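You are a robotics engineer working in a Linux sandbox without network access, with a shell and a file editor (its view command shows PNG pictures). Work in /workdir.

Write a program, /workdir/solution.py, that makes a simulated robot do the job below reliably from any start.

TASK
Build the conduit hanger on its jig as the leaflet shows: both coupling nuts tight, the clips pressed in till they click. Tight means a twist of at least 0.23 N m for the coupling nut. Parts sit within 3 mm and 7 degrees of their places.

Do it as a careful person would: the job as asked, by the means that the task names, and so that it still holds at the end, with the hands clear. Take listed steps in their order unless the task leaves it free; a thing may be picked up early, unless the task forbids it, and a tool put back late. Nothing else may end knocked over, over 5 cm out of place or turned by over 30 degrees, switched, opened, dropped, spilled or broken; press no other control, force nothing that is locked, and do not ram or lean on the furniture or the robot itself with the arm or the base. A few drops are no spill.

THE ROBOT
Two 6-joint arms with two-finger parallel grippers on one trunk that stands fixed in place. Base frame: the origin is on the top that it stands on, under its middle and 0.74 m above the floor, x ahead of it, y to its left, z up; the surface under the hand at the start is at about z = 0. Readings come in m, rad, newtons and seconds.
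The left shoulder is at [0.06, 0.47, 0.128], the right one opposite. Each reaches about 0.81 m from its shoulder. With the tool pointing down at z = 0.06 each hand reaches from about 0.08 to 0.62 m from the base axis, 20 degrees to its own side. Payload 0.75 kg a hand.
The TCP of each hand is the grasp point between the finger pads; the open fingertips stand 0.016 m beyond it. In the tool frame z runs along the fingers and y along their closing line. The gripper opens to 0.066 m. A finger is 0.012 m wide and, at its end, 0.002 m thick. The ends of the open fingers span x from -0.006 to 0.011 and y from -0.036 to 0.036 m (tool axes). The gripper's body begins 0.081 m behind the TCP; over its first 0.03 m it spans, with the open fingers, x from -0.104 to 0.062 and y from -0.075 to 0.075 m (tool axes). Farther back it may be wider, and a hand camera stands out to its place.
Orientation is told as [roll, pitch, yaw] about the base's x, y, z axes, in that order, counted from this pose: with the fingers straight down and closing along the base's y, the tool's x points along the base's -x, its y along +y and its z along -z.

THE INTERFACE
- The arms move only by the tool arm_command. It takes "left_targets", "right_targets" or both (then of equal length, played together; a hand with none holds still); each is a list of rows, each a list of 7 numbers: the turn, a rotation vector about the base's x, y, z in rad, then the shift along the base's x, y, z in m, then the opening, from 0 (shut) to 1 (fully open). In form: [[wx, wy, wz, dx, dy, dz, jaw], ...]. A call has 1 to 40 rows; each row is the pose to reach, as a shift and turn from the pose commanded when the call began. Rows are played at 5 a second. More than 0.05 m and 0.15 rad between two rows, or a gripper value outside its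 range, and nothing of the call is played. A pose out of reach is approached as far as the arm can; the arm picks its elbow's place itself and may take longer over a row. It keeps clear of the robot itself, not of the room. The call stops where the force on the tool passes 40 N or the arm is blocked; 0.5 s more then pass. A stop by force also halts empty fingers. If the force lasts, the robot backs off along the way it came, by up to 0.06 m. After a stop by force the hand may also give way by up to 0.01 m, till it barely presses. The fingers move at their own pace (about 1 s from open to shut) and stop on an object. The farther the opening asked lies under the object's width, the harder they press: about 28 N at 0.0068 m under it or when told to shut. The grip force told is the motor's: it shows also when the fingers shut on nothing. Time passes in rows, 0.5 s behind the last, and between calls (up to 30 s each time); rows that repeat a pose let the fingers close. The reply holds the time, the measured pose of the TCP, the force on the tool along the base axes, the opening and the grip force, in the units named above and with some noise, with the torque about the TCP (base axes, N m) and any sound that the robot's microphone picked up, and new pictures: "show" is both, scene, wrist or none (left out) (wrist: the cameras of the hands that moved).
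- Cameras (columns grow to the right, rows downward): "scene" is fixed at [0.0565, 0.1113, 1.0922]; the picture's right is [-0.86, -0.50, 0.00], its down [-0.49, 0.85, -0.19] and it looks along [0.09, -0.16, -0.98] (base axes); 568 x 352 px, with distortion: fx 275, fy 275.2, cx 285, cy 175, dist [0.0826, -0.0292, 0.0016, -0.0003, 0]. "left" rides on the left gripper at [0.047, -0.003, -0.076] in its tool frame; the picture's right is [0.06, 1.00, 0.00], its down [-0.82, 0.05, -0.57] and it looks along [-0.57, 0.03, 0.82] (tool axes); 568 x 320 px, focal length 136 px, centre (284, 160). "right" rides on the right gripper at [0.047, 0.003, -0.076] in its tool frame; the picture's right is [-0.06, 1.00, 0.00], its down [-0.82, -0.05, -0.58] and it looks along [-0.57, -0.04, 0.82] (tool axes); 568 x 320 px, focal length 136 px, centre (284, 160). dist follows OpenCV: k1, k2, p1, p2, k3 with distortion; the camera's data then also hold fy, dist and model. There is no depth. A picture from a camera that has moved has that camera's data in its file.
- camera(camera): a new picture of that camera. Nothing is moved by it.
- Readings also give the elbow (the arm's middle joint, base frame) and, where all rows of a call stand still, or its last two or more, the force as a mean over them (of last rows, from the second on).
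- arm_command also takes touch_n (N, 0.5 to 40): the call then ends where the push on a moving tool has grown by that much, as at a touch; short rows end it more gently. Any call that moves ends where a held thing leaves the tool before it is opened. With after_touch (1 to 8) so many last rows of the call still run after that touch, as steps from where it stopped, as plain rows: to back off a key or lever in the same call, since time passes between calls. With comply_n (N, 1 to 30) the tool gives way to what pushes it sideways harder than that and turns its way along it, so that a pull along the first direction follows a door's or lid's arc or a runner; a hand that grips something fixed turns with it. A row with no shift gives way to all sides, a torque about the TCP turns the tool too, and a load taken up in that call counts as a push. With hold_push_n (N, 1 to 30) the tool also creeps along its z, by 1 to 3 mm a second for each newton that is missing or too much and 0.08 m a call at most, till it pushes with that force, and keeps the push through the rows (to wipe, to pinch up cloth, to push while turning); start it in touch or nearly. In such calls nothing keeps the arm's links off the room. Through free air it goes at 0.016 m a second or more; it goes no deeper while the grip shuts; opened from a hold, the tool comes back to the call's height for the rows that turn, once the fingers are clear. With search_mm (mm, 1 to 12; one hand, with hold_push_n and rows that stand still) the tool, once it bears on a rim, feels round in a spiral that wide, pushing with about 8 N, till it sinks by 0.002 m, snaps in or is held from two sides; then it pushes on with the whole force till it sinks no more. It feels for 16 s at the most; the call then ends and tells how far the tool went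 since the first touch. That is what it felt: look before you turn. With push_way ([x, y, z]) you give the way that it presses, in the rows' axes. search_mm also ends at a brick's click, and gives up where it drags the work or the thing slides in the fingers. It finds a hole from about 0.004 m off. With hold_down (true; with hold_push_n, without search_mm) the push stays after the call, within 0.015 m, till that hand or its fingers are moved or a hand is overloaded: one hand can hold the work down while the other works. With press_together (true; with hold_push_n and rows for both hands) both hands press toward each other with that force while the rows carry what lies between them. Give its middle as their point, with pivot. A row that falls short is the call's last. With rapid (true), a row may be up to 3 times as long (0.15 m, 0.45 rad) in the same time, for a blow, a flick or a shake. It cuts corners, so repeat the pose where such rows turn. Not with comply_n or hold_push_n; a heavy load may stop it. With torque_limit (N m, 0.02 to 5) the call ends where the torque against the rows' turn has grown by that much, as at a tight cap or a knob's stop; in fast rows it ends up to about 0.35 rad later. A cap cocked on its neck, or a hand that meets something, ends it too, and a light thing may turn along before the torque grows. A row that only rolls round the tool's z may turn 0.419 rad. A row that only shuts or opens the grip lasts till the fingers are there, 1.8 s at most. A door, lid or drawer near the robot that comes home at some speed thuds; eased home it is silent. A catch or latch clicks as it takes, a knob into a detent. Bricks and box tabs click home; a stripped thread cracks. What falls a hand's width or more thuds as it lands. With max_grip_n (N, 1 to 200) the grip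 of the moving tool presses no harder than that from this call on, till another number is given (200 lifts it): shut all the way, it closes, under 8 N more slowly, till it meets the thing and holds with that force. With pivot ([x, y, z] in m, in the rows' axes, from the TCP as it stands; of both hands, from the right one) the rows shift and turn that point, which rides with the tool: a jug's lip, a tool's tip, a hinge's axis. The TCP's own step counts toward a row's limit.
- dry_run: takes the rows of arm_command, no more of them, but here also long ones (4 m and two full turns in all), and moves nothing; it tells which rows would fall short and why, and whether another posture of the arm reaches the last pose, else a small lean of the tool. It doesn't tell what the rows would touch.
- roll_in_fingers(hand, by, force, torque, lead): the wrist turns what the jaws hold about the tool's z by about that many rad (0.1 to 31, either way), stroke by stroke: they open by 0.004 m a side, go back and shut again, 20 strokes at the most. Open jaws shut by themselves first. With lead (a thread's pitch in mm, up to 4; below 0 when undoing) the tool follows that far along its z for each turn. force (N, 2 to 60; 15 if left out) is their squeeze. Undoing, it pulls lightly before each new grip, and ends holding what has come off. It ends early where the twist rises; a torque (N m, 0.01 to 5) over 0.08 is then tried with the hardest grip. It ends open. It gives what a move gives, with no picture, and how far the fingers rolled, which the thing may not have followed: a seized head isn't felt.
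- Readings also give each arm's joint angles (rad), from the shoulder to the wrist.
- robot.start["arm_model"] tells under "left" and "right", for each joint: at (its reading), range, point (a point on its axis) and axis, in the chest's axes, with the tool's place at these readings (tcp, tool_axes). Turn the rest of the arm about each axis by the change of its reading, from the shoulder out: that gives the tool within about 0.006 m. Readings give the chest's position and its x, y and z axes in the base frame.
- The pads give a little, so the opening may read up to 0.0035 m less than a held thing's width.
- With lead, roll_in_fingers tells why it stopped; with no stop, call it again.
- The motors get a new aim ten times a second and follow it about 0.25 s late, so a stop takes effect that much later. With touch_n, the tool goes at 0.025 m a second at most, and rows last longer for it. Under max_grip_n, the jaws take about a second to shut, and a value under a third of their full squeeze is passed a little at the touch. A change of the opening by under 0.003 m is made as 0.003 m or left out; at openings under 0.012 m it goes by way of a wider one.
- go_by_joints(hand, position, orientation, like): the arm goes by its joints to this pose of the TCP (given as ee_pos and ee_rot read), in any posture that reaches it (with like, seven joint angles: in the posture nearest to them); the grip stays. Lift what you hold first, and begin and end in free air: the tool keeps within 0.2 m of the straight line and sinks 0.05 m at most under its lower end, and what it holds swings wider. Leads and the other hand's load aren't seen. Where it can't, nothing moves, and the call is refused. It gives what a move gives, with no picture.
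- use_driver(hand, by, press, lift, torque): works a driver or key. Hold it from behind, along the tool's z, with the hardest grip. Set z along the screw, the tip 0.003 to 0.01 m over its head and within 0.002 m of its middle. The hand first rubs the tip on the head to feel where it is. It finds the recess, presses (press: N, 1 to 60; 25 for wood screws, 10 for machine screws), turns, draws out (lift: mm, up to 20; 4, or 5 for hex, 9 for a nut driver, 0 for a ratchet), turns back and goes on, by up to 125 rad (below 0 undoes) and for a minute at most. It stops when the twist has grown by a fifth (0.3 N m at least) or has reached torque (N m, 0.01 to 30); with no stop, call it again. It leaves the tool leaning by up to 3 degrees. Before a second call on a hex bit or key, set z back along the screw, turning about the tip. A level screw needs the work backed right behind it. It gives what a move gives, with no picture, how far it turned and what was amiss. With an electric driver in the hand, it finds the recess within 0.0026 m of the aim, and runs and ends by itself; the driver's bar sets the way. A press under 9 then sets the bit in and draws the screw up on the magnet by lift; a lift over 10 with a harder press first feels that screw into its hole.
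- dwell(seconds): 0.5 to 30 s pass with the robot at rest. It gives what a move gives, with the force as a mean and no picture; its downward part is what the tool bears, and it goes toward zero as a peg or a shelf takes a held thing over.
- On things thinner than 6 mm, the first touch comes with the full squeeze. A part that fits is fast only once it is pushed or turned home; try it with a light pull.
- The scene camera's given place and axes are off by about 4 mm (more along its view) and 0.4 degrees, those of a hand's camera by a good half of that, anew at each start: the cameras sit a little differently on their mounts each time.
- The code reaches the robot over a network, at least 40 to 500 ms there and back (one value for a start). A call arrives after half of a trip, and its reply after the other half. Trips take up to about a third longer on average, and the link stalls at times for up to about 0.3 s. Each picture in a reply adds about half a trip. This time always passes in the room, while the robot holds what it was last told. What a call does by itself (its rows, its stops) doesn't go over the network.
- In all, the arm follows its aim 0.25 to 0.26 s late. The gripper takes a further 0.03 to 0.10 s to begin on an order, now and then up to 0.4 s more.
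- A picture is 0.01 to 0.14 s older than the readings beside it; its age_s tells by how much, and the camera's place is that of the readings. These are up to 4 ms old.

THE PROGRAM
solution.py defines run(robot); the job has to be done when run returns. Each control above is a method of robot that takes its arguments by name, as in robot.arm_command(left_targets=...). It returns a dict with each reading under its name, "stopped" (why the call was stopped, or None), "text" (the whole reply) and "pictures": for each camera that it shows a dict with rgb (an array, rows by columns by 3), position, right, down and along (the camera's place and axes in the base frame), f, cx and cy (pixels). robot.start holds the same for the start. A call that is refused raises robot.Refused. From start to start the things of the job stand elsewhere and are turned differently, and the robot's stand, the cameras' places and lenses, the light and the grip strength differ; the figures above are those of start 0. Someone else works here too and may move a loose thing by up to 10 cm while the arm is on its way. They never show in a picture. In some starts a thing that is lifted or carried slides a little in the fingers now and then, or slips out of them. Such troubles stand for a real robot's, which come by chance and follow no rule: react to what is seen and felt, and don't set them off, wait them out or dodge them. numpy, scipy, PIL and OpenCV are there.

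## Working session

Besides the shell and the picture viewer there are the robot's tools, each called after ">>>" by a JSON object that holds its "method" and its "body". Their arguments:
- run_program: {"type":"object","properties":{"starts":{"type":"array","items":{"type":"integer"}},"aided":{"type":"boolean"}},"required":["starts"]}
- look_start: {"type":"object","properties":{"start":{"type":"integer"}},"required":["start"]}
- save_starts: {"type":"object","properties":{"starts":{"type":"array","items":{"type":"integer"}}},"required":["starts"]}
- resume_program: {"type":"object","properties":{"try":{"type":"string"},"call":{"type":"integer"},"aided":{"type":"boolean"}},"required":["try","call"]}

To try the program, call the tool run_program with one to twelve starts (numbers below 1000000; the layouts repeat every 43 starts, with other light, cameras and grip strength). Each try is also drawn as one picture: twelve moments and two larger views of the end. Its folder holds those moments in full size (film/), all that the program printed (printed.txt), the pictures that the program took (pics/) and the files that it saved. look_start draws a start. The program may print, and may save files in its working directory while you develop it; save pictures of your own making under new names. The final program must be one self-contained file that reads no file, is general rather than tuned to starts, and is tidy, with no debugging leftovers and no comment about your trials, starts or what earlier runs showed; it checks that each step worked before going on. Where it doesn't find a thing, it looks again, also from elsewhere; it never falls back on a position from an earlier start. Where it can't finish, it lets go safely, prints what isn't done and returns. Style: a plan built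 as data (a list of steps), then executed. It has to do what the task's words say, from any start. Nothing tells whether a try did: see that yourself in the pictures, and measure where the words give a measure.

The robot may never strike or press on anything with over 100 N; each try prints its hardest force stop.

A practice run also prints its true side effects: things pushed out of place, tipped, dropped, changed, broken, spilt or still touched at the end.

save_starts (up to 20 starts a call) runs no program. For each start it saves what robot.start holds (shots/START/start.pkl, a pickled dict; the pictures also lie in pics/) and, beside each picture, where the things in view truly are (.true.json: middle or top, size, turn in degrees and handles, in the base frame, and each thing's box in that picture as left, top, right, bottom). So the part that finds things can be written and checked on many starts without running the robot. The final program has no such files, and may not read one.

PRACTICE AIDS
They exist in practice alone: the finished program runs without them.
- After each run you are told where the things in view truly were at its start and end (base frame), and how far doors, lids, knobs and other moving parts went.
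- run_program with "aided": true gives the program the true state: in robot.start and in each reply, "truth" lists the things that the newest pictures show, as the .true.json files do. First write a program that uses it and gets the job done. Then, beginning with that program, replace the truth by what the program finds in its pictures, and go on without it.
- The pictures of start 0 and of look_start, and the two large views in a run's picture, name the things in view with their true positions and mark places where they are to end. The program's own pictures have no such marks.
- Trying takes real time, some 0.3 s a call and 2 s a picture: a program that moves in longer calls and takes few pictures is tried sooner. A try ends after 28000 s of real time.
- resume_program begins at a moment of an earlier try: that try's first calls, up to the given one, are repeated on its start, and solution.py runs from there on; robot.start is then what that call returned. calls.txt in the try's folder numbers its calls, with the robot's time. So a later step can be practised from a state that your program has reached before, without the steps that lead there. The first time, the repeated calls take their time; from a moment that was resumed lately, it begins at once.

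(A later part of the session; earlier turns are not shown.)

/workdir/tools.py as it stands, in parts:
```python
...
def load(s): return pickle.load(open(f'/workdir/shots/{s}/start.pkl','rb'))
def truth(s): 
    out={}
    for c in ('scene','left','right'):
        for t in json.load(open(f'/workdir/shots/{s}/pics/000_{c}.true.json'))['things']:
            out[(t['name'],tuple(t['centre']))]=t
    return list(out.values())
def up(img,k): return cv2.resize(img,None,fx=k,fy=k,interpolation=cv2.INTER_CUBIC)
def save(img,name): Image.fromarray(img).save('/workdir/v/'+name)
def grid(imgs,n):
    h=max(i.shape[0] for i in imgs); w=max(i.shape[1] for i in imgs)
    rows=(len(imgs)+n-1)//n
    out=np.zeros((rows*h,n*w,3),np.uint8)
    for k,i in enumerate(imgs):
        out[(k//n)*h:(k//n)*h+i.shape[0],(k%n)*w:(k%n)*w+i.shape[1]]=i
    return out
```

View /workdir/v/a.png

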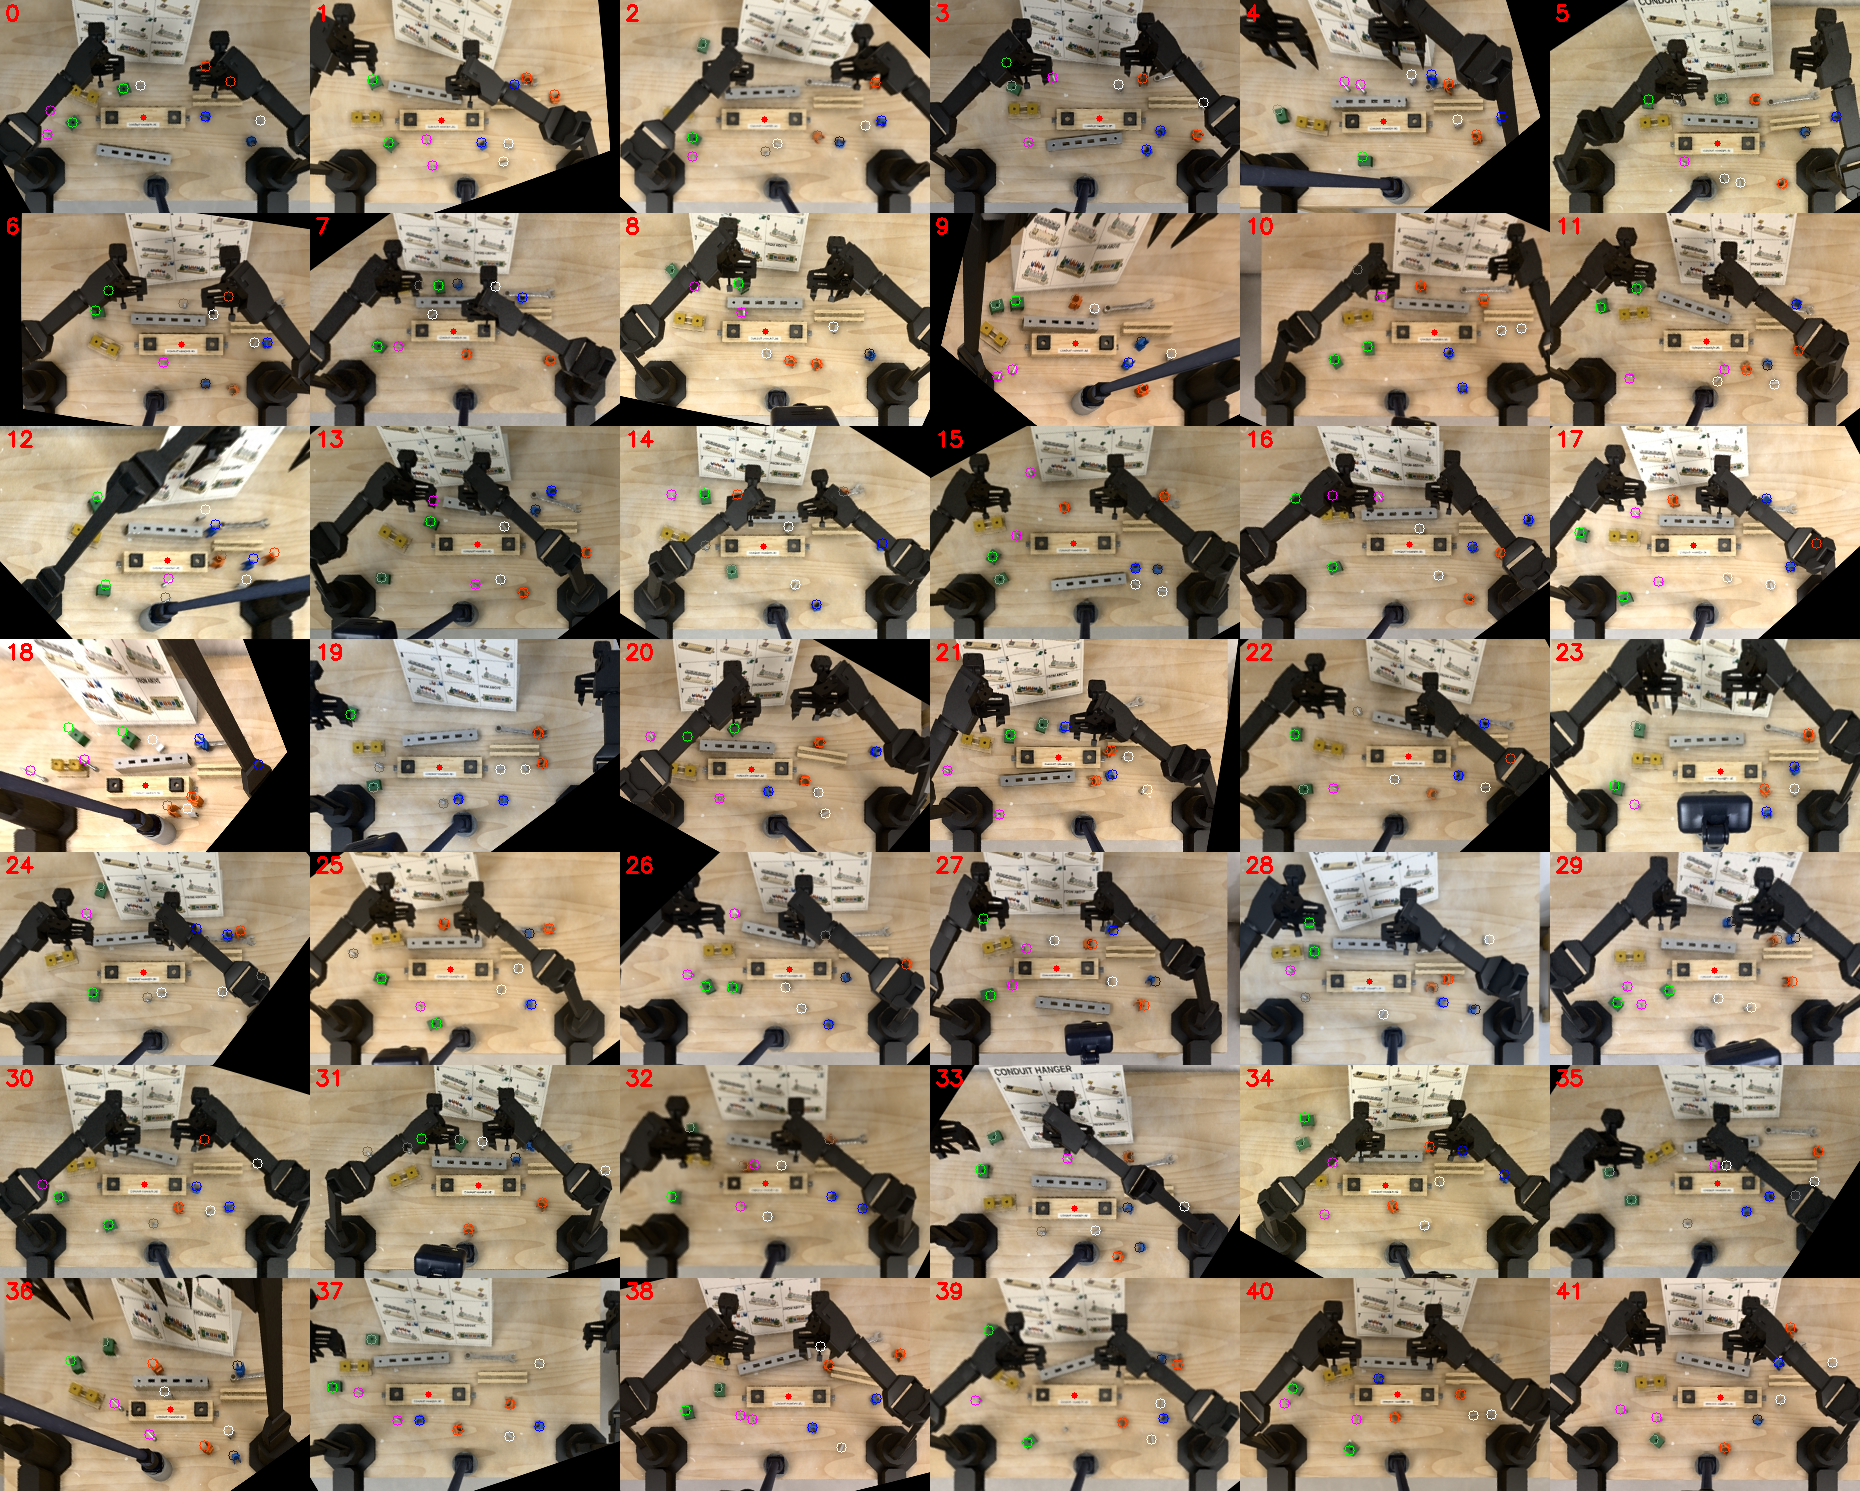

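```bash
cd /workdir && ls && cat kin.py && cat arm0.py && cat tools.py
```

```text
arm0.py
ba.py
ba0.pkl
exp.py
jigs.pkl
kin.py
pics
runs
shots
solution.py
src
start0
t1.py
t2.py
t3.py
tools.py
v
vis0.py
import numpy as np
from scipy.spatial.transform import Rotation as Rot
R0=np.diag([-1.,1,-1])
def rx(a): c,s=np.cos(a),np.sin(a); return np.array([[1,0,0],[0,c,-s],[0,s,c]])
def ry(a): c,s=np.cos(a),np.sin(a); return np.array([[c,0,s],[0,1,0],[-s,0,c]])
def rz(a): c,s=np.cos(a),np.sin(a); return np.array([[c,-s,0],[s,c,0],[0,0,1]])
def frame(R=np.eye(3),p=(0,0,0)):
    T=np.eye(4); T[:3,:3]=R; T[:3,3]=p; return T
def pose(r,h): return frame(Rot.from_euler('xyz',r[h+'_ee_rot']).as_matrix()@R0,r[h+'_ee_pos'])
SG={'left':-1,'right':1}
G=dict(sx=0.06,sy=0.47,sz=0.128,ux=0.0596,uz=0.3,f=0.3,t=0.1998)
def joints(r,h):
    q=np.array(r[h+'_joint angles'])[[0,1,3,4,5,6]]; s=SG[h]; return q*[s,1,1,s,1,s]
def fk(q,h,g=G,full=False):
    S=np.array([g['sx'],-SG[h]*g['sy'],g['sz']]); A=rz(q[0]); B=A@ry(q[1]); E=S+B@[g['ux'],0,g['uz']]
    C=B@ry(q[2]); W=E+C[:,2]*g['f']; D=C@rz(q[3]); F=D@ry(q[4]); R=F@rz(q[5]); P=W+R[:,2]*g['t']
    if full: return frame(R,P),np.array([S,S,E,W,W,W]),np.array([A[:,2],A[:,1],A[:,1],C[:,2],D[:,1],F[:,2]])
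    return frame(R,P)
def jac(q,h):
    T,pts,ax=fk(q,h,full=True); return np.vstack([np.cross(ax,T[:3,3]-pts).T,ax.T])
def wrap(a): return (a+np.pi)%(2*np.pi)-np.pi
def ik(T,h,near=None,g=G):
    S=np.array([g['sx'],-SG[h]*g['sy'],g['sz']]); W=T[:3,3]-T[:3,2]*g['t']-S
    q0=np.arctan2(W[1],W[0]); r=np.hypot(W[0],W[1]); d=np.hypot(r,W[2]); u=np.hypot(g['ux'],g['uz']); f=g['f']
    c=(d*d-u*u-f*f)/(2*u*f)
    if abs(c)>1: return None
    e=np.arccos(c); off=np.arctan2(g['ux'],g['uz'])
    q1=np.arctan2(r,W[2])-np.arctan2(f*np.sin(e),u+f*np.cos(e))-off; q2=e+off
    M=(rz(q0)@ry(q1+q2)).T@T[:3,:3]
    a=np.array([q0,q1,q2,np.arctan2(M[1,2],M[0,2]),np.arccos(np.clip(M[2,2],-1,1)),np.arctan2(M[2,1],-M[2,0])])
    b=a.copy(); b[3]=wrap(a[3]+np.pi); b[4]=-a[4]; b[5]=wrap(a[5]+np.pi)
    if near is None: return a
    return a if abs(a-near).sum()<abs(b-near).sum() else b
import pickle
def tool(p,yaw=0,pitch=0,roll=0): return frame(rz(np.radians(yaw))@ry(np.radians(pitch))@rx(np.radians(roll))@R0,p)
LO=np.array([-2.9,-1.7,0.55,-2.9,0.3,-2.85]); HI=np.array([2.9,1.15,3.0,2.9,2.1,2.85])
def dpose(A,B): return np.r_[A[:3,3]-B[:3,3],Rot.from_matrix(A[:3,:3]@B[:3,:3].T).as_rotvec()]
class Arm:
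    def __init__(s,robot,h,log):
        s.robot=robot; s.h=h; s.log=log; s.take(robot.start); s.aim=s.read.copy(); s.jaw=1.; s.db=np.array([2.5,16,9,3,5,3])*1e-3
    def take(s,r):
        s.r=r; s.read=pose(r,s.h); q=joints(r,s.h); J=jac(q,s.h); W=np.array([1e4]*3+[1.5e3]*3)[:,None]
        s.q=q+np.linalg.lstsq(np.vstack([J*W,np.eye(6)*1.5e3]),np.r_[dpose(s.read,fk(q,s.h))*W[:,0],np.zeros(6)],rcond=None)[0]
    def play(s,Ts,tag='',**k):
        while Ts:
            part,Ts=Ts[:40],Ts[40:]
            rows=[list(np.roll(dpose(T,s.aim),3))+[s.jaw] for T in part]
            r=s.robot.arm_command(**{s.h+'_targets':rows},**({} if Ts else k)); s.aim=part[-1]; s.take(r)
            if r['stopped'] or 'out of reach' in r['text']:
                s.aim=s.read.copy(); print(tag,r['stopped'],[l for l in r['text'].split('\n') if 'reach' in l]); s.log.append((s.h,'bad',s.aim,r)); return False
            s.log.append((s.h,tag,s.aim,r))
        return True
    def ok(s,T):
        q=ik(T,s.h); return q is not None and (q>LO).all() and (q<HI).all()
    def path(s,q1):
        q0=ik(s.aim,s.h); Ts=[fk(q0+(q1-q0)*t,s.h) for t in np.linspace(0,1,41)]
        d=np.array([dpose(a,b) for a,b in zip(Ts,Ts[1:])]); n=int(40*max(np.linalg.norm(d[:,:3],axis=1).max()/0.042,np.linalg.norm(d[:,3:],axis=1).max()/0.14))+1
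        return [fk(q0+(q1-q0)*k/n,s.h) for k in range(1,n+1)]
    def go(s,T,**k):
        Ts=s.path(ik(T,s.h)); return s.play(Ts+[Ts[-1]],**k)
    def fine(s,T,tag='',**k):
        dq=np.linalg.solve(jac(s.q,s.h),dpose(T,s.read)); qc=ik(s.aim,s.h); d=qc-s.q
        lead=np.where(abs(dq)>0.0004,np.sign(dq)*s.db,d*0.7)
        Ts=s.path(s.q+dq+lead); return s.play(Ts+[Ts[-1]],tag=tag,**k)
import pickle, numpy as np, cv2, json
from PIL import Image
def load(s): return pickle.load(open(f'/workdir/shots/{s}/start.pkl','rb'))
def truth(s): 
    out={}
    for c in ('scene','left','right'):
        for t in json.load(open(f'/workdir/shots/{s}/pics/000_{c}.true.json'))['things']:
            out[(t['name'],tuple(t['centre']))]=t
    return list(out.values())
def up(img,k): return cv2.resize(img,None,fx=k,fy=k,interpolation=cv2.INTER_CUBIC)
def save(img,name): Image.fromarray(img).save('/workdir/v/'+name)
def grid(imgs,n):
    h=max(i.shape[0] for i in imgs); w=max(i.shape[1] for i in imgs)
    rows=(len(imgs)+n-1)//n
    out=np.zeros((rows*h,n*w,3),np.uint8)
    for k,i in enumerate(imgs):
        out[(k//n)*h:(k//n)*h+i.shape[0],(k%n)*w:(k%n)*w+i.shape[1]]=i
    return out
```

```bash
cd /workdir && cat vis0.py && cat ba.py && cat exp.py
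```

```text
import numpy as np, cv2
from kin import *
def inv(T):
    R=T[:3,:3].T; return frame(R,-R@T[:3,3])
def apply(T,p): return np.asarray(p)@T[:3,:3].T+T[:3,3]
def twist(x): return frame(Rot.from_rotvec(x[:3]).as_matrix(),x[3:])
def rect(w,h,x=0,y=0): return np.array([[-w,-h],[w,-h],[w,h],[-w,h]])/2+[x,y]
def ngon(r,n,phase=0,x=0,y=0):
    a=phase+np.arange(n)*2*np.pi/n; return np.c_[r*np.cos(a)+x,r*np.sin(a)+y]
def hexagon(af,x=0): return ngon(af/np.sqrt(3),6,np.pi/6,x)
class Prism:
    def __init__(s,outer,z0,z1,holes=(),at=np.eye(4)):
        loops=[np.asarray(outer,float)]+[np.asarray(h,float)[::-1] for h in holes]
        s.a=np.vstack(loops)*1e-3; s.b=np.vstack([np.roll(l,-1,0) for l in loops])*1e-3
        s.z=(z0*1e-3,z1*1e-3); s.at=at; s.back=inv(at)
        e=s.b-s.a; n=np.c_[e[:,1],-e[:,0],0*e[:,0]]/np.linalg.norm(e,axis=1)[:,None]
        k=np.cumsum([0]+[len(l) for l in loops]); prev=np.concatenate([np.roll(np.arange(i,j),1) for i,j in zip(k,k[1:])])
        lift=lambda p,z: np.c_[p,np.full(len(p),z)]
        up=np.tile([0,0,1.],(len(n),1))
        s.p=apply(at,np.vstack([lift(s.a,s.z[1]),lift(s.a,s.z[0]),lift(s.a,s.z[0])]))
        s.q=apply(at,np.vstack([lift(s.b,s.z[1]),lift(s.b,s.z[0]),lift(s.a,s.z[1])]))
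        s.n1=np.vstack([up,-up,n[prev]])@at[:3,:3].T; s.n2=np.vstack([n,n,n])@at[:3,:3].T
    def hit(s,o,d):
        o=apply(s.back,o); d=d@s.back[:3,:3].T; e=s.b-s.a; w=s.a-o[:2]
        with np.errstate(all='ignore'):
            den=d[:,:1]*e[:,1]-d[:,1:2]*e[:,0]
            t=(w[:,0]*e[:,1]-w[:,1]*e[:,0])/den; u=(w[:,0]*d[:,1:2]-w[:,1]*d[:,:1])/den
            cross=(u>=0)&(u<1); z=o[2]+t*d[:,2:]
            best=np.where(cross&(t>0)&(z>=s.z[0])&(z<=s.z[1]),t,np.inf).min(1)
            for h in s.z:
                c=(h-o[2])/d[:,2]
                inside=(cross&(t>c[:,None])).sum(1)%2==1
                best=np.where(inside&(c>0)&(c<best),c,best)
        return best
class Shape:
    def __init__(s,*prisms):
        s.prisms=prisms
        for k in('p','q','n1','n2'): setattr(s,k,np.vstack([getattr(p,k) for p in prisms]))
        s.sharp=(s.n1*s.n2).sum(1)<0.8
    def hit(s,o,d): return np.min([p.hit(o,d) for p in s.prisms],0)
class View:
    def __init__(s,pic):
        s.rgb=pic['rgb']; s.f=pic['f']; s.c=np.array([pic['cx'],pic['cy']])-0.5
        U,_,V=np.linalg.svd(np.array([pic['right'],pic['down'],pic['along']]).T)
        s.told=frame(U@V,pic['position']); s.T=s.told.copy(); s.img=s.rgb.astype(np.float32)
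    def px(s,pc): return pc[...,:2]/np.maximum(pc[...,2:],1e-4)*s.f+s.c
    def rays(s,uv): return np.c_[(uv-s.c)/s.f,np.ones(len(uv))]
def samples(v,items,step=2.0,C=None):
    """items: (shape, pose in world). returns per item (edge idx, frac, normal px)"""
    Ci=inv(v.T if C is None else C); out=[]; M=[Ci@T for _,T in items]
    for (sh,_),A in zip(items,M):
        o=inv(A)[:3,3]; f1=((o-sh.p)*sh.n1).sum(1)>0; f2=((o-sh.p)*sh.n2).sum(1)>0
        e=np.nonzero((f1!=f2)|(f1&sh.sharp))[0]
        P,Q=apply(A,sh.p[e]),apply(A,sh.q[e])
        n=np.clip(np.round(np.linalg.norm(v.px(P)-v.px(Q),axis=1)/step),1,120).astype(int)
        idx=np.repeat(np.arange(len(e)),n); fr=(np.arange(n.sum())-np.repeat(np.cumsum(n)-n,n)+.5)/n[idx]
        X=P[idx]+(Q-P)[idx]*fr[:,None]; uv=v.px(X)
        ok=(X[:,2]>0.015)&(uv[:,0]>4)&(uv[:,0]<563)&(uv[:,1]>4)&(uv[:,1]<315)
        idx,fr,X,uv=idx[ok],fr[ok],X[ok],uv[ok]
        ok=np.ones(len(X),bool)
        if len(X):
          for (s2,_),B in zip(items,M):
            Bi=inv(B); ok&=s2.hit(Bi[:3,3],X@Bi[:3,:3].T)>1-0.0004/np.linalg.norm(X,axis=1)
        t=v.px(X+(Q-P)[idx]*1e-3)-uv; t/=np.linalg.norm(t,axis=1)[:,None]+1e-12
        out.append((e[idx][ok],fr[ok],uv[ok],np.c_[t[:,1],-t[:,0]][ok]))
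    return out
def draw(v,items,k=3,C=None,roi=None):
    im=cv2.resize(v.rgb,None,fx=k,fy=k,interpolation=cv2.INTER_CUBIC)
    for e,fr,uv,n in samples(v,items,1.5,C):
        for p in uv: cv2.circle(im,tuple(np.round(((p+.5)*k-.5)*16).astype(int)),12,(255,0,0),-1,cv2.LINE_AA,4)
    if roi is not None: im=im[roi[1]*k:roi[3]*k,roi[0]*k:roi[2]*k]
    return im
ALONGX=frame(np.array([[0,0,1],[1,0,0],[0,1,0.]]))   # profile (y,z) drawn out along x
ALONGY=frame(np.array([[1,0,0],[0,0,-1],[0,1,0.]]))  # profile (x,z) drawn out along -y
GEO=dict(span=120,pw=52,pin=43,board=14,floor=22,rim=26,hexaf=18,bl=320,bw=80,
  sh=12,slot1=23,slot2=69,sl=25,sw=15,web=2.5,wh=12,sadh=12,sadt=5,sadin=43,head=8,shank=10)
def models(g):
    m={}
    pk=[]
    for x in(-g['span'],g['span']):
        pk+=[Prism(rect(g['pw'],g['pw'],x),g['board'],g['rim'],[rect(g['pin'],g['pin'],x)]),Prism(rect(g['pin'],g['pin'],x),g['board'],g['floor'],[hexagon(g['hexaf'],x)])]
    m['jig']=Shape(*pk)
    m['board']=Shape(Prism(rect(g['bl'],g['bw']),0,g['board']))
    m['strut']=Shape(Prism(rect(300,41),21-g['web'],21,[ngon(g['sh']/2,16,0,x) for x in(-g['span'],g['span'])]+[rect(g['sl'],g['sw'],x) for x in(-g['slot2'],-g['slot1'],g['slot1'],g['slot2'])]))
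    m['washer']=Shape(Prism(rect(41,41),0,6,[ngon(g['wh']/2,16)]))
    w=(52-g['sadin'])/2
    m['saddle']=Shape(Prism(rect(40,52),16-g['sadt'],16,[ngon(g['sadh']/2,16)]),*[Prism(rect(40,w,0,y*(26-w/2)),0,16-g['sadt']) for y in(-1,1)])
    m['bolt']=Shape(Prism(hexagon(17),0,g['head']),Prism(ngon(g['shank']/2,16),g['head'],48))
    m['nut']=Shape(Prism(hexagon(17),-15,15,[ngon(5,16)]))
    return m
def at(x,y,z,yaw): return frame(rz(np.radians(yaw)),[x,y,z])
from scipy.spatial import cKDTree
def sig(x): return 1/(1+np.exp(-np.clip(x,-20,20)))
def inks(img,wood):
    l=np.log(img+8)-np.log(wood+8); u=l[...,0]-l[...,1]; v=l[...,2]-l[...,1]; y=l[...,1]
    return dict(green=sig((-u-0.35)/0.06)*sig((0.55-v)/0.08),blue=sig((v-0.6)/0.08)*sig((-u-0.25)/0.08),
      orange=sig((u-0.38)/0.06)*sig((-v-0.05)/0.1),yellow=sig((-v-0.6)/0.08)*sig((0.33-u)/0.05),
      black=sig((-y-0.6)/0.1)*sig((v-u-0.1)/0.05)*sig((u+0.4)/0.05)*sig((0.6-v)/0.05),metal=sig((v-u-0.2)/0.04)*sig((u+0.35)/0.05)*sig((0.55-v)/0.05)*sig((y+1)/0.1))
def woodcol(rgb,free):
    p=rgb[free].astype(float); u=np.log((p[:,0]+8)/(p[:,2]+8)); k=(p[:,1]>80)&(u>0.15)&(u<0.75)
    return np.median(p[k],0)
def look(img,uv,n,offs):
    P=(uv[:,None]+n[:,None]*offs[None,:,None]).astype(np.float32)
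    return cv2.remap(img,P[...,0],P[...,1],cv2.INTER_CUBIC,borderMode=cv2.BORDER_REPLICATE)
def measure(v,uv,n,pol,ink,L):
    offs=np.arange(-L-2,L+2.01,0.5); t=np.c_[-n[:,1],n[:,0]]
    prof=sum(look(v.img,uv+t*k,n,offs) for k in(-1,0,1))/3
    g=np.linalg.norm(prof[:,2:]-prof[:,:-2],axis=2); o=offs[1:-1]
    peak=np.zeros_like(g,bool); peak[:,1:-1]=(g[:,1:-1]>=g[:,:-2])&(g[:,1:-1]>g[:,2:]); peak&=abs(o)<=L
    s=g/(g+25)
    if ink:
        a=look(v.ink[ink],uv,n,np.arange(-L-3,L+3.01,0.5)); step=(a[:,:-6]-a[:,6:])*pol[:,None]
        s=s*np.where(pol[:,None]!=0,np.clip(step,0.02,1),1)
    s=s*peak; k=(s*np.exp(-0.5*(o/(0.7*L))**2)).argmax(1).clip(1,len(o)-2); i=np.arange(len(k))
    a,b,c=g[i,k-1],g[i,k],g[i,k+1]
    d=o[k]+0.25*np.clip((a-c)/np.minimum(a-2*b+c,-1e-6),-1,1)
    return d,s[i,k]*(b>6)
def correspond(v,items,names,L,step=2.0,use=None):
    S=samples(v,items,step); Ci=inv(v.T); out=[]
    alluv=np.vstack([s[2] for s in S]); alln=np.vstack([s[3] for s in S]); tree=cKDTree(alluv)
    for j,((sh,T),ink,(e,fr,uv,n)) in enumerate(zip(items,names,S)):
        if len(e)<6 or (use is not None and j not in use): out.append(None); continue
        B=inv(Ci@T); h=[np.isfinite(sh.hit(B[:3,3],v.rays(uv+n*k)@B[:3,:3].T)) for k in(-0.8,0.8)]
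        pol=h[0]*1.-h[1]
        ok=v.free[uv[:,1].round().astype(int),uv[:,0].round().astype(int)]
        dd,ii=tree.query(uv,10,distance_upper_bound=3.2); ii=ii.clip(0,len(alluv)-1)
        off=abs(((alluv[ii]-uv[:,None])*n[:,None]).sum(2))
        crowd=(np.isfinite(dd)&(off>0.5)&(off<2.2)&(abs((alln[ii]*n[:,None]).sum(2))>0.9)).any(1)
        d,w=measure(v,uv,n,pol,ink,L)
        w=w*ok*np.where(pol!=0,np.where(crowd,0.4,1),np.where(crowd,0,0.6 if L<3 else 0))
        k=w>0.03
        out.append((e[k],fr[k],n[k],((uv+n*d[:,None])*n).sum(1)[k],w[k]))
    return out
def finger_free(ims):
    m=np.percentile(np.array([i.max(2) for i in ims]),85,axis=0)<95
    m[:110]=0
    return cv2.dilate(m.astype(np.uint8),np.ones((7,7)))==0
def prep(v,free):
    v.free=free; f=free.copy(); f[170:]=0; v.wood=woodcol(v.rgb,f); v.ink={k:a.astype(np.float32) for k,a in inks(cv2.GaussianBlur(v.img,(0,0),0.6),v.wood).items()}; return v
from vis0 import *
from tools import *
from scipy.optimize import least_squares
import scipy.sparse as sp
INK=dict(jig='black',board=None,strut='metal',washer='yellow',saddle='green',bolt='metal',nut='metal',small='blue',large='orange')
def bundle(views,objs,geo,free_geo,sched,models=models,sig_obj=None,verbose=True,camsig=(0.06,0.01)):
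    """objs: list of [name,T0,sigma6]"""
    nv,no=len(views),len(objs); xs=np.zeros((nv,6)); xo=np.zeros((no,6)); g=dict(geo); g0=dict(geo)
    for i,v in enumerate(views): D=inv(v.told)@v.T; xs[i]=np.r_[Rot.from_matrix(D[:3,:3]).as_rotvec(),D[:3,3]]
    def objT(j,x): T=objs[j][1].copy(); T[:3,:3]=Rot.from_rotvec(x[:3]).as_matrix()@T[:3,:3]; T[:3,3]+=x[3:]; return T
    for L,fg in sched:
        m=models(g); items=[(m[o[0]],objT(j,xo[j])) for j,o in enumerate(objs)]
        C=[correspond(v,items,[INK[o[0]] for o in objs],L) for v in views]
        keys=free_geo if fg else []
        def res(m,i,j,x,y):
            e,fr,n,tg,w=C[i][j]; sh=m[objs[j][0]]; X=sh.p[e]+(sh.q[e]-sh.p[e])*fr[:,None]
            return (views[i].px(apply(inv(views[i].told@twist(x))@objT(j,y),X))*n).sum(1)-tg
        for it in range(3):
            m=models(g); mg=[models({**g,k:g[k]+0.01}) for k in keys]
            N=6*nv+6*no+len(keys); H=np.zeros((N,N)); b=np.zeros(N); allr=[]
            for i in range(nv):
                for j in range(no):
                    if C[i][j] is None or len(C[i][j][0])<3: continue
                    r=res(m,i,j,xs[i],xo[j]); E=np.eye(6)*1e-6
                    J=np.array([(res(m,i,j,xs[i]+d,xo[j])-r)/1e-6 for d in E]+[(res(m,i,j,xs[i],xo[j]+d)-r)/1e-6 for d in E]+[(res(q,i,j,xs[i],xo[j])-r)/0.01 for q in mg]).T
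                    w=C[i][j][4]/(1+(r/(0.25*L))**2)/0.5**2/(0.25*L)**2*0.1; ix=np.r_[6*i:6*i+6,6*nv+6*j:6*nv+6*j+6,6*nv+6*no:N]
                    H[np.ix_(ix,ix)]+=J.T@(J*w[:,None]); b[ix]+=J.T@(w*r); allr.append(r)
            s=np.r_[np.tile([camsig[0]]*3+[camsig[1]]*3,nv),np.concatenate([o[2] for o in objs]),[3]*len(keys)]
            x=np.r_[xs.ravel(),xo.ravel(),[g[k]-g0[k] for k in keys]]
            H+=np.diag(1/s**2); b+=x/s**2; x=x-np.linalg.solve(H,b)
            xs=x[:6*nv].reshape(-1,6); xo=x[6*nv:6*nv+6*no].reshape(-1,6)
            for k,d in zip(keys,x[6*nv+6*no:]): g[k]=g0[k]+d
        for i,v in enumerate(views): v.T=v.told@twist(xs[i])
        if verbose: print(L,'med',np.median(abs(np.concatenate(allr))).round(3),len(np.concatenate(allr)))
    cov=np.sqrt(np.diag(np.linalg.inv(H)))
    for i,v in enumerate(views): v.sd=cov[6*i:6*i+6]
    if verbose: print({k:(round(float(g[k]),2),round(float(c),2)) for k,c in zip(keys,cov[6*nv+6*no:])})
    return g,[objT(j,xo[j]) for j in range(no)]
FLAT=np.array([1e-5,1e-5,0.01,0.0004,0.0004,1e-6]); LOOSE=np.array([1e-5,1e-5,0.2,0.02,0.02,1e-6])
def run(robot):
    log=[]; A={h:Arm(robot,h,log) for h in SG}; rng=np.random.default_rng(1)
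    tr=robot.start['truth']; things=lambda n:[t for t in tr if n in t['name']]
    A['right'].go(tool([0.25,-0.45,0.22]))
    for h in('left','right'):
        a=A[h]; sg=-SG[h]
        tg=[t['centre'] for t in tr if any(k in t['name'] for k in('washer','strut','conduit clip')) and 'holder' not in t['name'] and sg*t['centre'][1]>-0.05]+[[0.28,sg*0.12,0],[0.28,sg*0.03,0]]*2
        n=0
        for it in range(2000):
            c=np.array(tg[rng.integers(len(tg))]); yaw=rng.uniform(-180,180); pitch=rng.choice([0,0,0,-40,40,-20])
            T=tool([c[0],c[1],0.13],yaw,pitch); T[:3,3]+=rz(np.radians(yaw))@[{0:0.02,-40:0.0,-20:0.0,40:0.07}[pitch],0,0]
            pts=np.array([T[:3,:3]@p+T[:3,3] for p in([0,0,0],[-.11,0,-.12],[0,.08,-.09],[0,-.08,-.09],[0,0,-.22])])
            if not a.ok(T) or pts[:,0].max()>0.5 or np.hypot(pts[:,0],pts[:,1]).min()<0.12 or np.hypot(pts[:,0]-.06,pts[:,1]-sg*.47).min()<0.15: continue
            Ts=a.path(ik(T,h))
            if len(Ts)>16 or min(t[2,3] for t in Ts)<0.1 or max((t[:3,:3]@[-.11,0,-.12]+t[:3,3])[0] for t in Ts)>0.5: continue
            a.go(T,tag='cal',show='wrist'); n+=1
            if n>=22: break
        T=tool([0.29,sg*0.12,0.09]); a.go(tool([0.29,sg*0.12,0.14])); a.go(T)
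        for k in range(6):
            T[:3,3]+=rng.normal(size=3)*[0.002,0.002,0.002]; errs=[]
            for j in range(4):
                a.fine(T.copy(),tag='fine',show='wrist' if j==3 else 'none'); errs.append(dpose(a.read,T)*1e3)
            print(h,' | '.join(' '.join('%.1f'%x for x in e[:3]) for e in errs),errs[-1][3:].round(1))
        a.go(tool([0.29,sg*0.12,0.14]))
        if h=='left': a.go(tool([0.25,0.45,0.22]))
    for t in things('conduit clip')+things('nut')[:1]:
        c=t['centre']
        if t['tilt']!=90 or not a.ok(tool([c[0],c[1],0.06])) or np.hypot(c[0],c[1])<0.2 or np.hypot(c[0]-.06,c[1]+.47)<0.22 or c[0]>0.4: continue
        a.go(tool([c[0],c[1],0.12]))
        for yaw,pitch in((0,0),(0,-40),(60,-40),(-60,-40),(110,-40),(110,0)):
            T=tool([c[0],c[1],0.062],yaw,pitch); T[:3,3]+=rz(np.radians(yaw))@[0.045,0,0]
            if a.ok(T) and abs(c[1])>0.2: a.go(T,tag=t['name'],show='wrist')
        a.go(tool([c[0],c[1],0.12]))
    pickle.dump((log,robot.start),open('log.pkl','wb'))
```

View /workdir/start0/pics/000_scene.png

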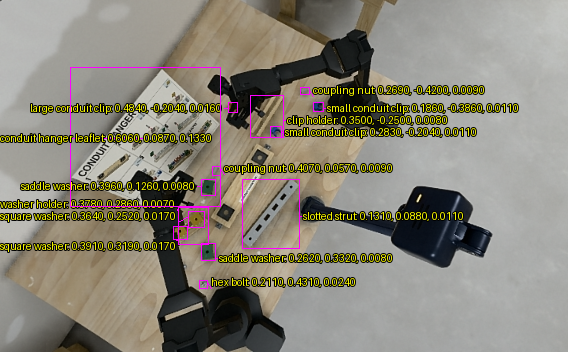

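```bash
cd /workdir && python -c "
from tools import *
for t in truth(0): print({k:v for k,v in t.items() if k!='box'})
s=load(0); print(s.keys()); print(s['text'][:3000]); print(s['pictures']['scene'].keys())
"; ls v | head -80; ls runs; ls runs/008_start0
```

```text
{'name': 'slotted strut', 'centre': [0.131, 0.088, 0.011], 'size': [0.3, 0.041, 0.021], 'yaw': -98.0, 'tilt': 0, 'foot_top_z': [0.0, 0.021]}
{'name': 'hex bolt', 'centre': [0.309, 0.42, 0.024], 'size': [0.017, 0.02, 0.048], 'yaw': 68.0, 'tilt': 0, 'foot_top_z': [0.0, 0.048]}
{'name': 'square washer', 'centre': [0.391, 0.319, 0.017], 'size': [0.041, 0.041, 0.006], 'yaw': -112.0, 'tilt': 0, 'foot_top_z': [0.014, 0.02]}
{'name': 'saddle washer', 'centre': [0.262, 0.332, 0.008], 'size': [0.04, 0.052, 0.016], 'yaw': 40.0, 'tilt': 0, 'foot_top_z': [0.0, 0.016]}
{'name': 'hex bolt', 'centre': [0.211, 0.431, 0.024], 'size': [0.017, 0.02, 0.048], 'yaw': 157.0, 'tilt': 0, 'foot_top_z': [0.0, 0.048]}
{'name': 'square washer', 'centre': [0.364, 0.252, 0.017], 'size': [0.041, 0.041, 0.006], 'yaw': -112.0, 'tilt': 0, 'foot_top_z': [0.014, 0.02]}
{'name': 'saddle washer', 'centre': [0.396, 0.126, 0.008], 'size': [0.04, 0.052, 0.016], 'yaw': -161.0, 'tilt': 0, 'foot_top_z': [0.0, 0.016]}
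{'name': 'coupling nut', 'centre': [0.269, -0.42, 0.009], 'size': [0.017, 0.02, 0.03], 'yaw': -135.0, 'tilt': 90, 'foot_top_z': [0.0, 0.017]}
{'name': 'coupling nut', 'centre': [0.407, 0.057, 0.009], 'size': [0.017, 0.02, 0.03], 'yaw': -84.0, 'tilt': 90, 'foot_top_z': [0.0, 0.017]}
{'name': 'small conduit clip', 'centre': [0.186, -0.386, 0.011], 'size': [0.031, 0.022, 0.036], 'yaw': -65.0, 'tilt': 90, 'foot_top_z': [0.0, 0.022]}
{'name': 'large conduit clip', 'centre': [0.424, -0.301, 0.014], 'size': [0.038, 0.022, 0.041], 'yaw': 132.0, 'tilt': 74, 'foot_top_z': [-0.002, 0.03]}
{'name': 'large conduit clip', 'centre': [0.484, -0.204, 0.016], 'size': [0.038, 0.022, 0.041], 'yaw': 31.0, 'tilt': 97, 'foot_top_z': [-0.001, 0.033]}
{'name': 'small conduit clip', 'centre': [0.283, -0.204, 0.011], 'size': [0.031, 0.022, 0.036], 'yaw': -102.0, 'tilt': 90, 'foot_top_z': [0.0, 0.022]}
{'name': 'washer holder', 'centre': [0.378, 0.286, 0.007], 'size': [0.13, 0.07, 0.014], 'yaw': -112.0, 'tilt': 0, 'foot_top_z': [0.0, 0.014]}
{'name': 'clip holder', 'centre': [0.35, -0.25, 0.008], 'size': [0.2, 0.044, 0.015], 'yaw': -90.0, 'tilt': 0, 'foot_top_z': [0.0, 0.015]}
{'name': 'conduit hanger leaflet', 'centre': [0.606, 0.087, 0.133], 'size': [0.42, 0.193, 0.265], 'yaw': -93.0, 'tilt': 0, 'foot_top_z': [0.0, 0.265]}
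dict_keys(['stopped', 'text', 'time_s', 'left_ee_pos', 'left_ee_rot', 'left_wrist_force', 'left_wrist_torque', 'left_finger_gap', 'left_gripper_force', 'left_joint angles', 'left_elbow', 'right_ee_pos', 'right_ee_rot', 'right_wrist_force', 'right_wrist_torque', 'right_finger_gap', 'right_gripper_force', 'right_joint angles', 'right_elbow', 'chest position', 'chest axes', 'pictures', 'arm_model'])
time_s: 0.0
left_ee_pos: [0.3706, 0.1944, 0.2184]
left_ee_rot: [0.009, 0.008, 0.0]
left_wrist_force: [-0.5, 0.0, 1.0]
left_wrist_torque: [0.03, -0.04, 0.01]
left_finger_gap: 0.0661
left_gripper_force: 0.1
left_joint angles: [0.726, 0.199, 0.0, 1.346, 0.0, 1.609, 0.724]
left_elbow: [0.1481, 0.392, 0.41]
right_ee_pos: [0.3255, -0.1397, 0.243]
right_ee_rot: [-0.009, 0.005, 0.002]
right_wrist_force: [-0.3, 0.4, 0.0]
right_wrist_torque: [0.0, 0.04, 0.02]
right_finger_gap: 0.0661
right_gripper_force: 0.0
right_joint angles: [0.894, 0.237, 0.0, 1.211, -0.002, 1.705, 0.892]
right_elbow: [0.14, -0.3699, 0.4058]
chest position: [-0.0, -0.0001, 0.1281]
chest axes: [[1.0, 0.0, 0.0], [0.0, 1.0, 0.0], [0.0, 0.0, 1.0]]
dict_keys(['position', 'right', 'down', 'along', 'f', 'cx', 'cy', 'fy', 'dist', 'model', 'age_s', 'rgb'])
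a.png
b.png
c.png
d.png
002_start1
005_start0
006_start0
006_start1
007_start0
008_start0
008_start10
008_start3
008_start8
calls.txt
film
film.png
log.pkl
pics
printed.txt
solution.py
```

```bash
cd /workdir && python -c "
from tools import *
import pickle
for s in (0,3,8,10):
    log,st=pickle.load(open(f'runs/008_start{s}/log.pkl','rb'))
    print(s,len(log),[(i,t[:5]) for i,(h,t,a,r) in enumerate(log) if r['pictures'] and t not in('cal','fine')])
log,st=pickle.load(open('runs/008_start3/log.pkl','rb'))
ims=[log[i][3]['pictures']['right']['rgb'] for i in (101,104,105,108)]
save(up(grid(ims,2),1.3),'a.png')
"
```

```text
0 107 [(101, 'small'), (102, 'small'), (103, 'small'), (104, 'small'), (105, 'small')]
3 114 [(65, 'bad'), (101, 'small'), (102, 'bad'), (103, 'bad'), (104, 'small'), (105, 'small'), (108, 'small'), (109, 'small'), (110, 'small'), (111, 'small'), (112, 'small')]
8 102 [(61, 'bad')]
10 114 [(53, 'bad'), (67, 'bad'), (101, 'small'), (102, 'bad'), (103, 'bad'), (104, 'small'), (105, 'small'), (108, 'coupl'), (109, 'coupl'), (110, 'coupl'), (111, 'coupl'), (112, 'coupl')]
```

View /workdir/v/a.png

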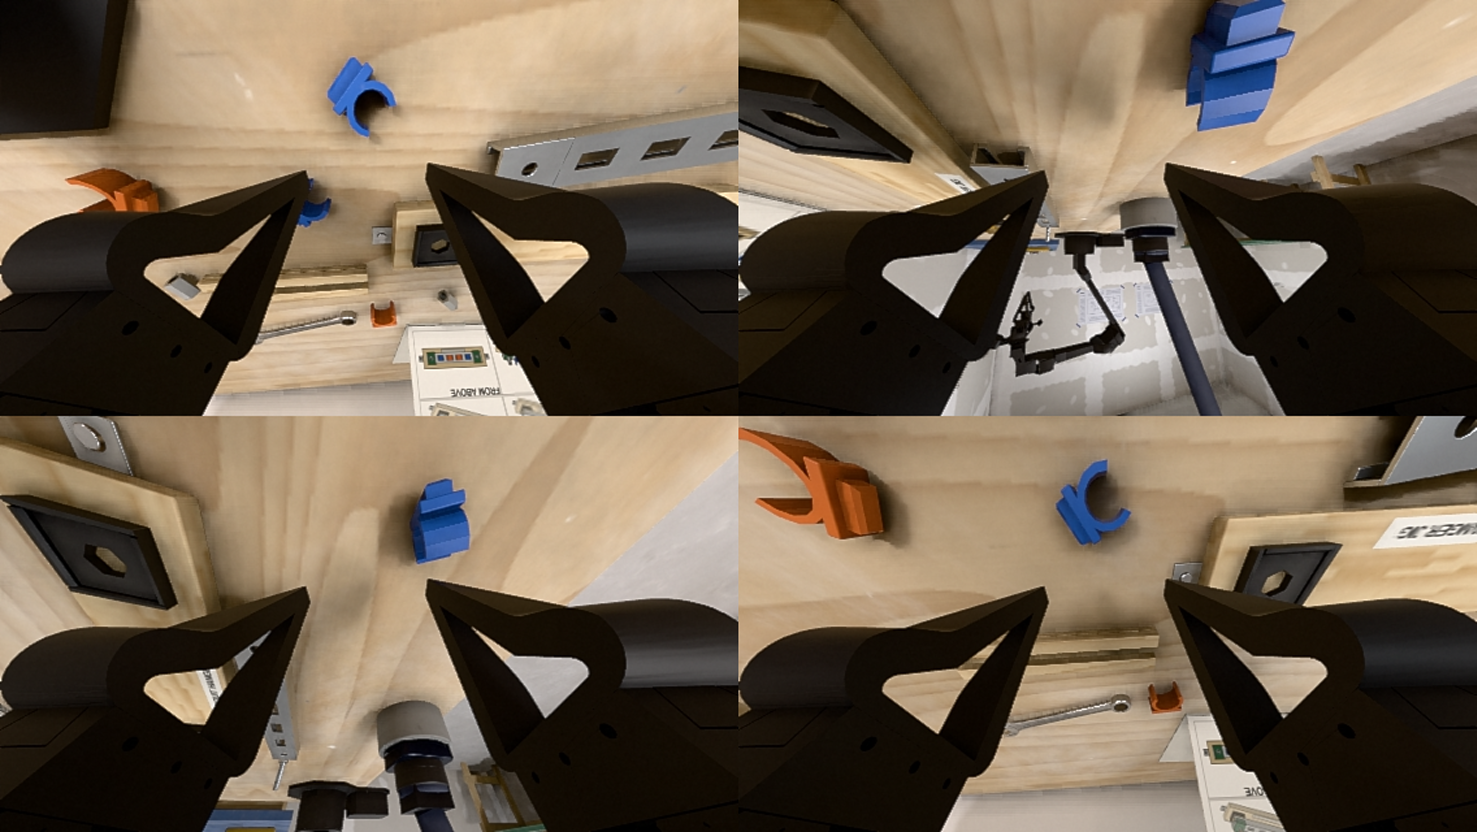

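```bash
cd /workdir && python -c "
from tools import *
import pickle
log,st=pickle.load(open('runs/008_start3/log.pkl','rb'))
g=lambda i: log[i][3]['pictures']['right']['rgb']
ims=[up(g(101)[30:120,235:325],5),up(g(104)[0:110,320:430],450/110),up(g(105)[35:125,295:385],5),up(g(108)[20:110,230:320],5),up(g(108)[0:120,0:120],3.75),up(g(111)[0:120,230:350],3.75)]
save(grid(ims,3),'a.png')
"
```

```text
(no output)
```

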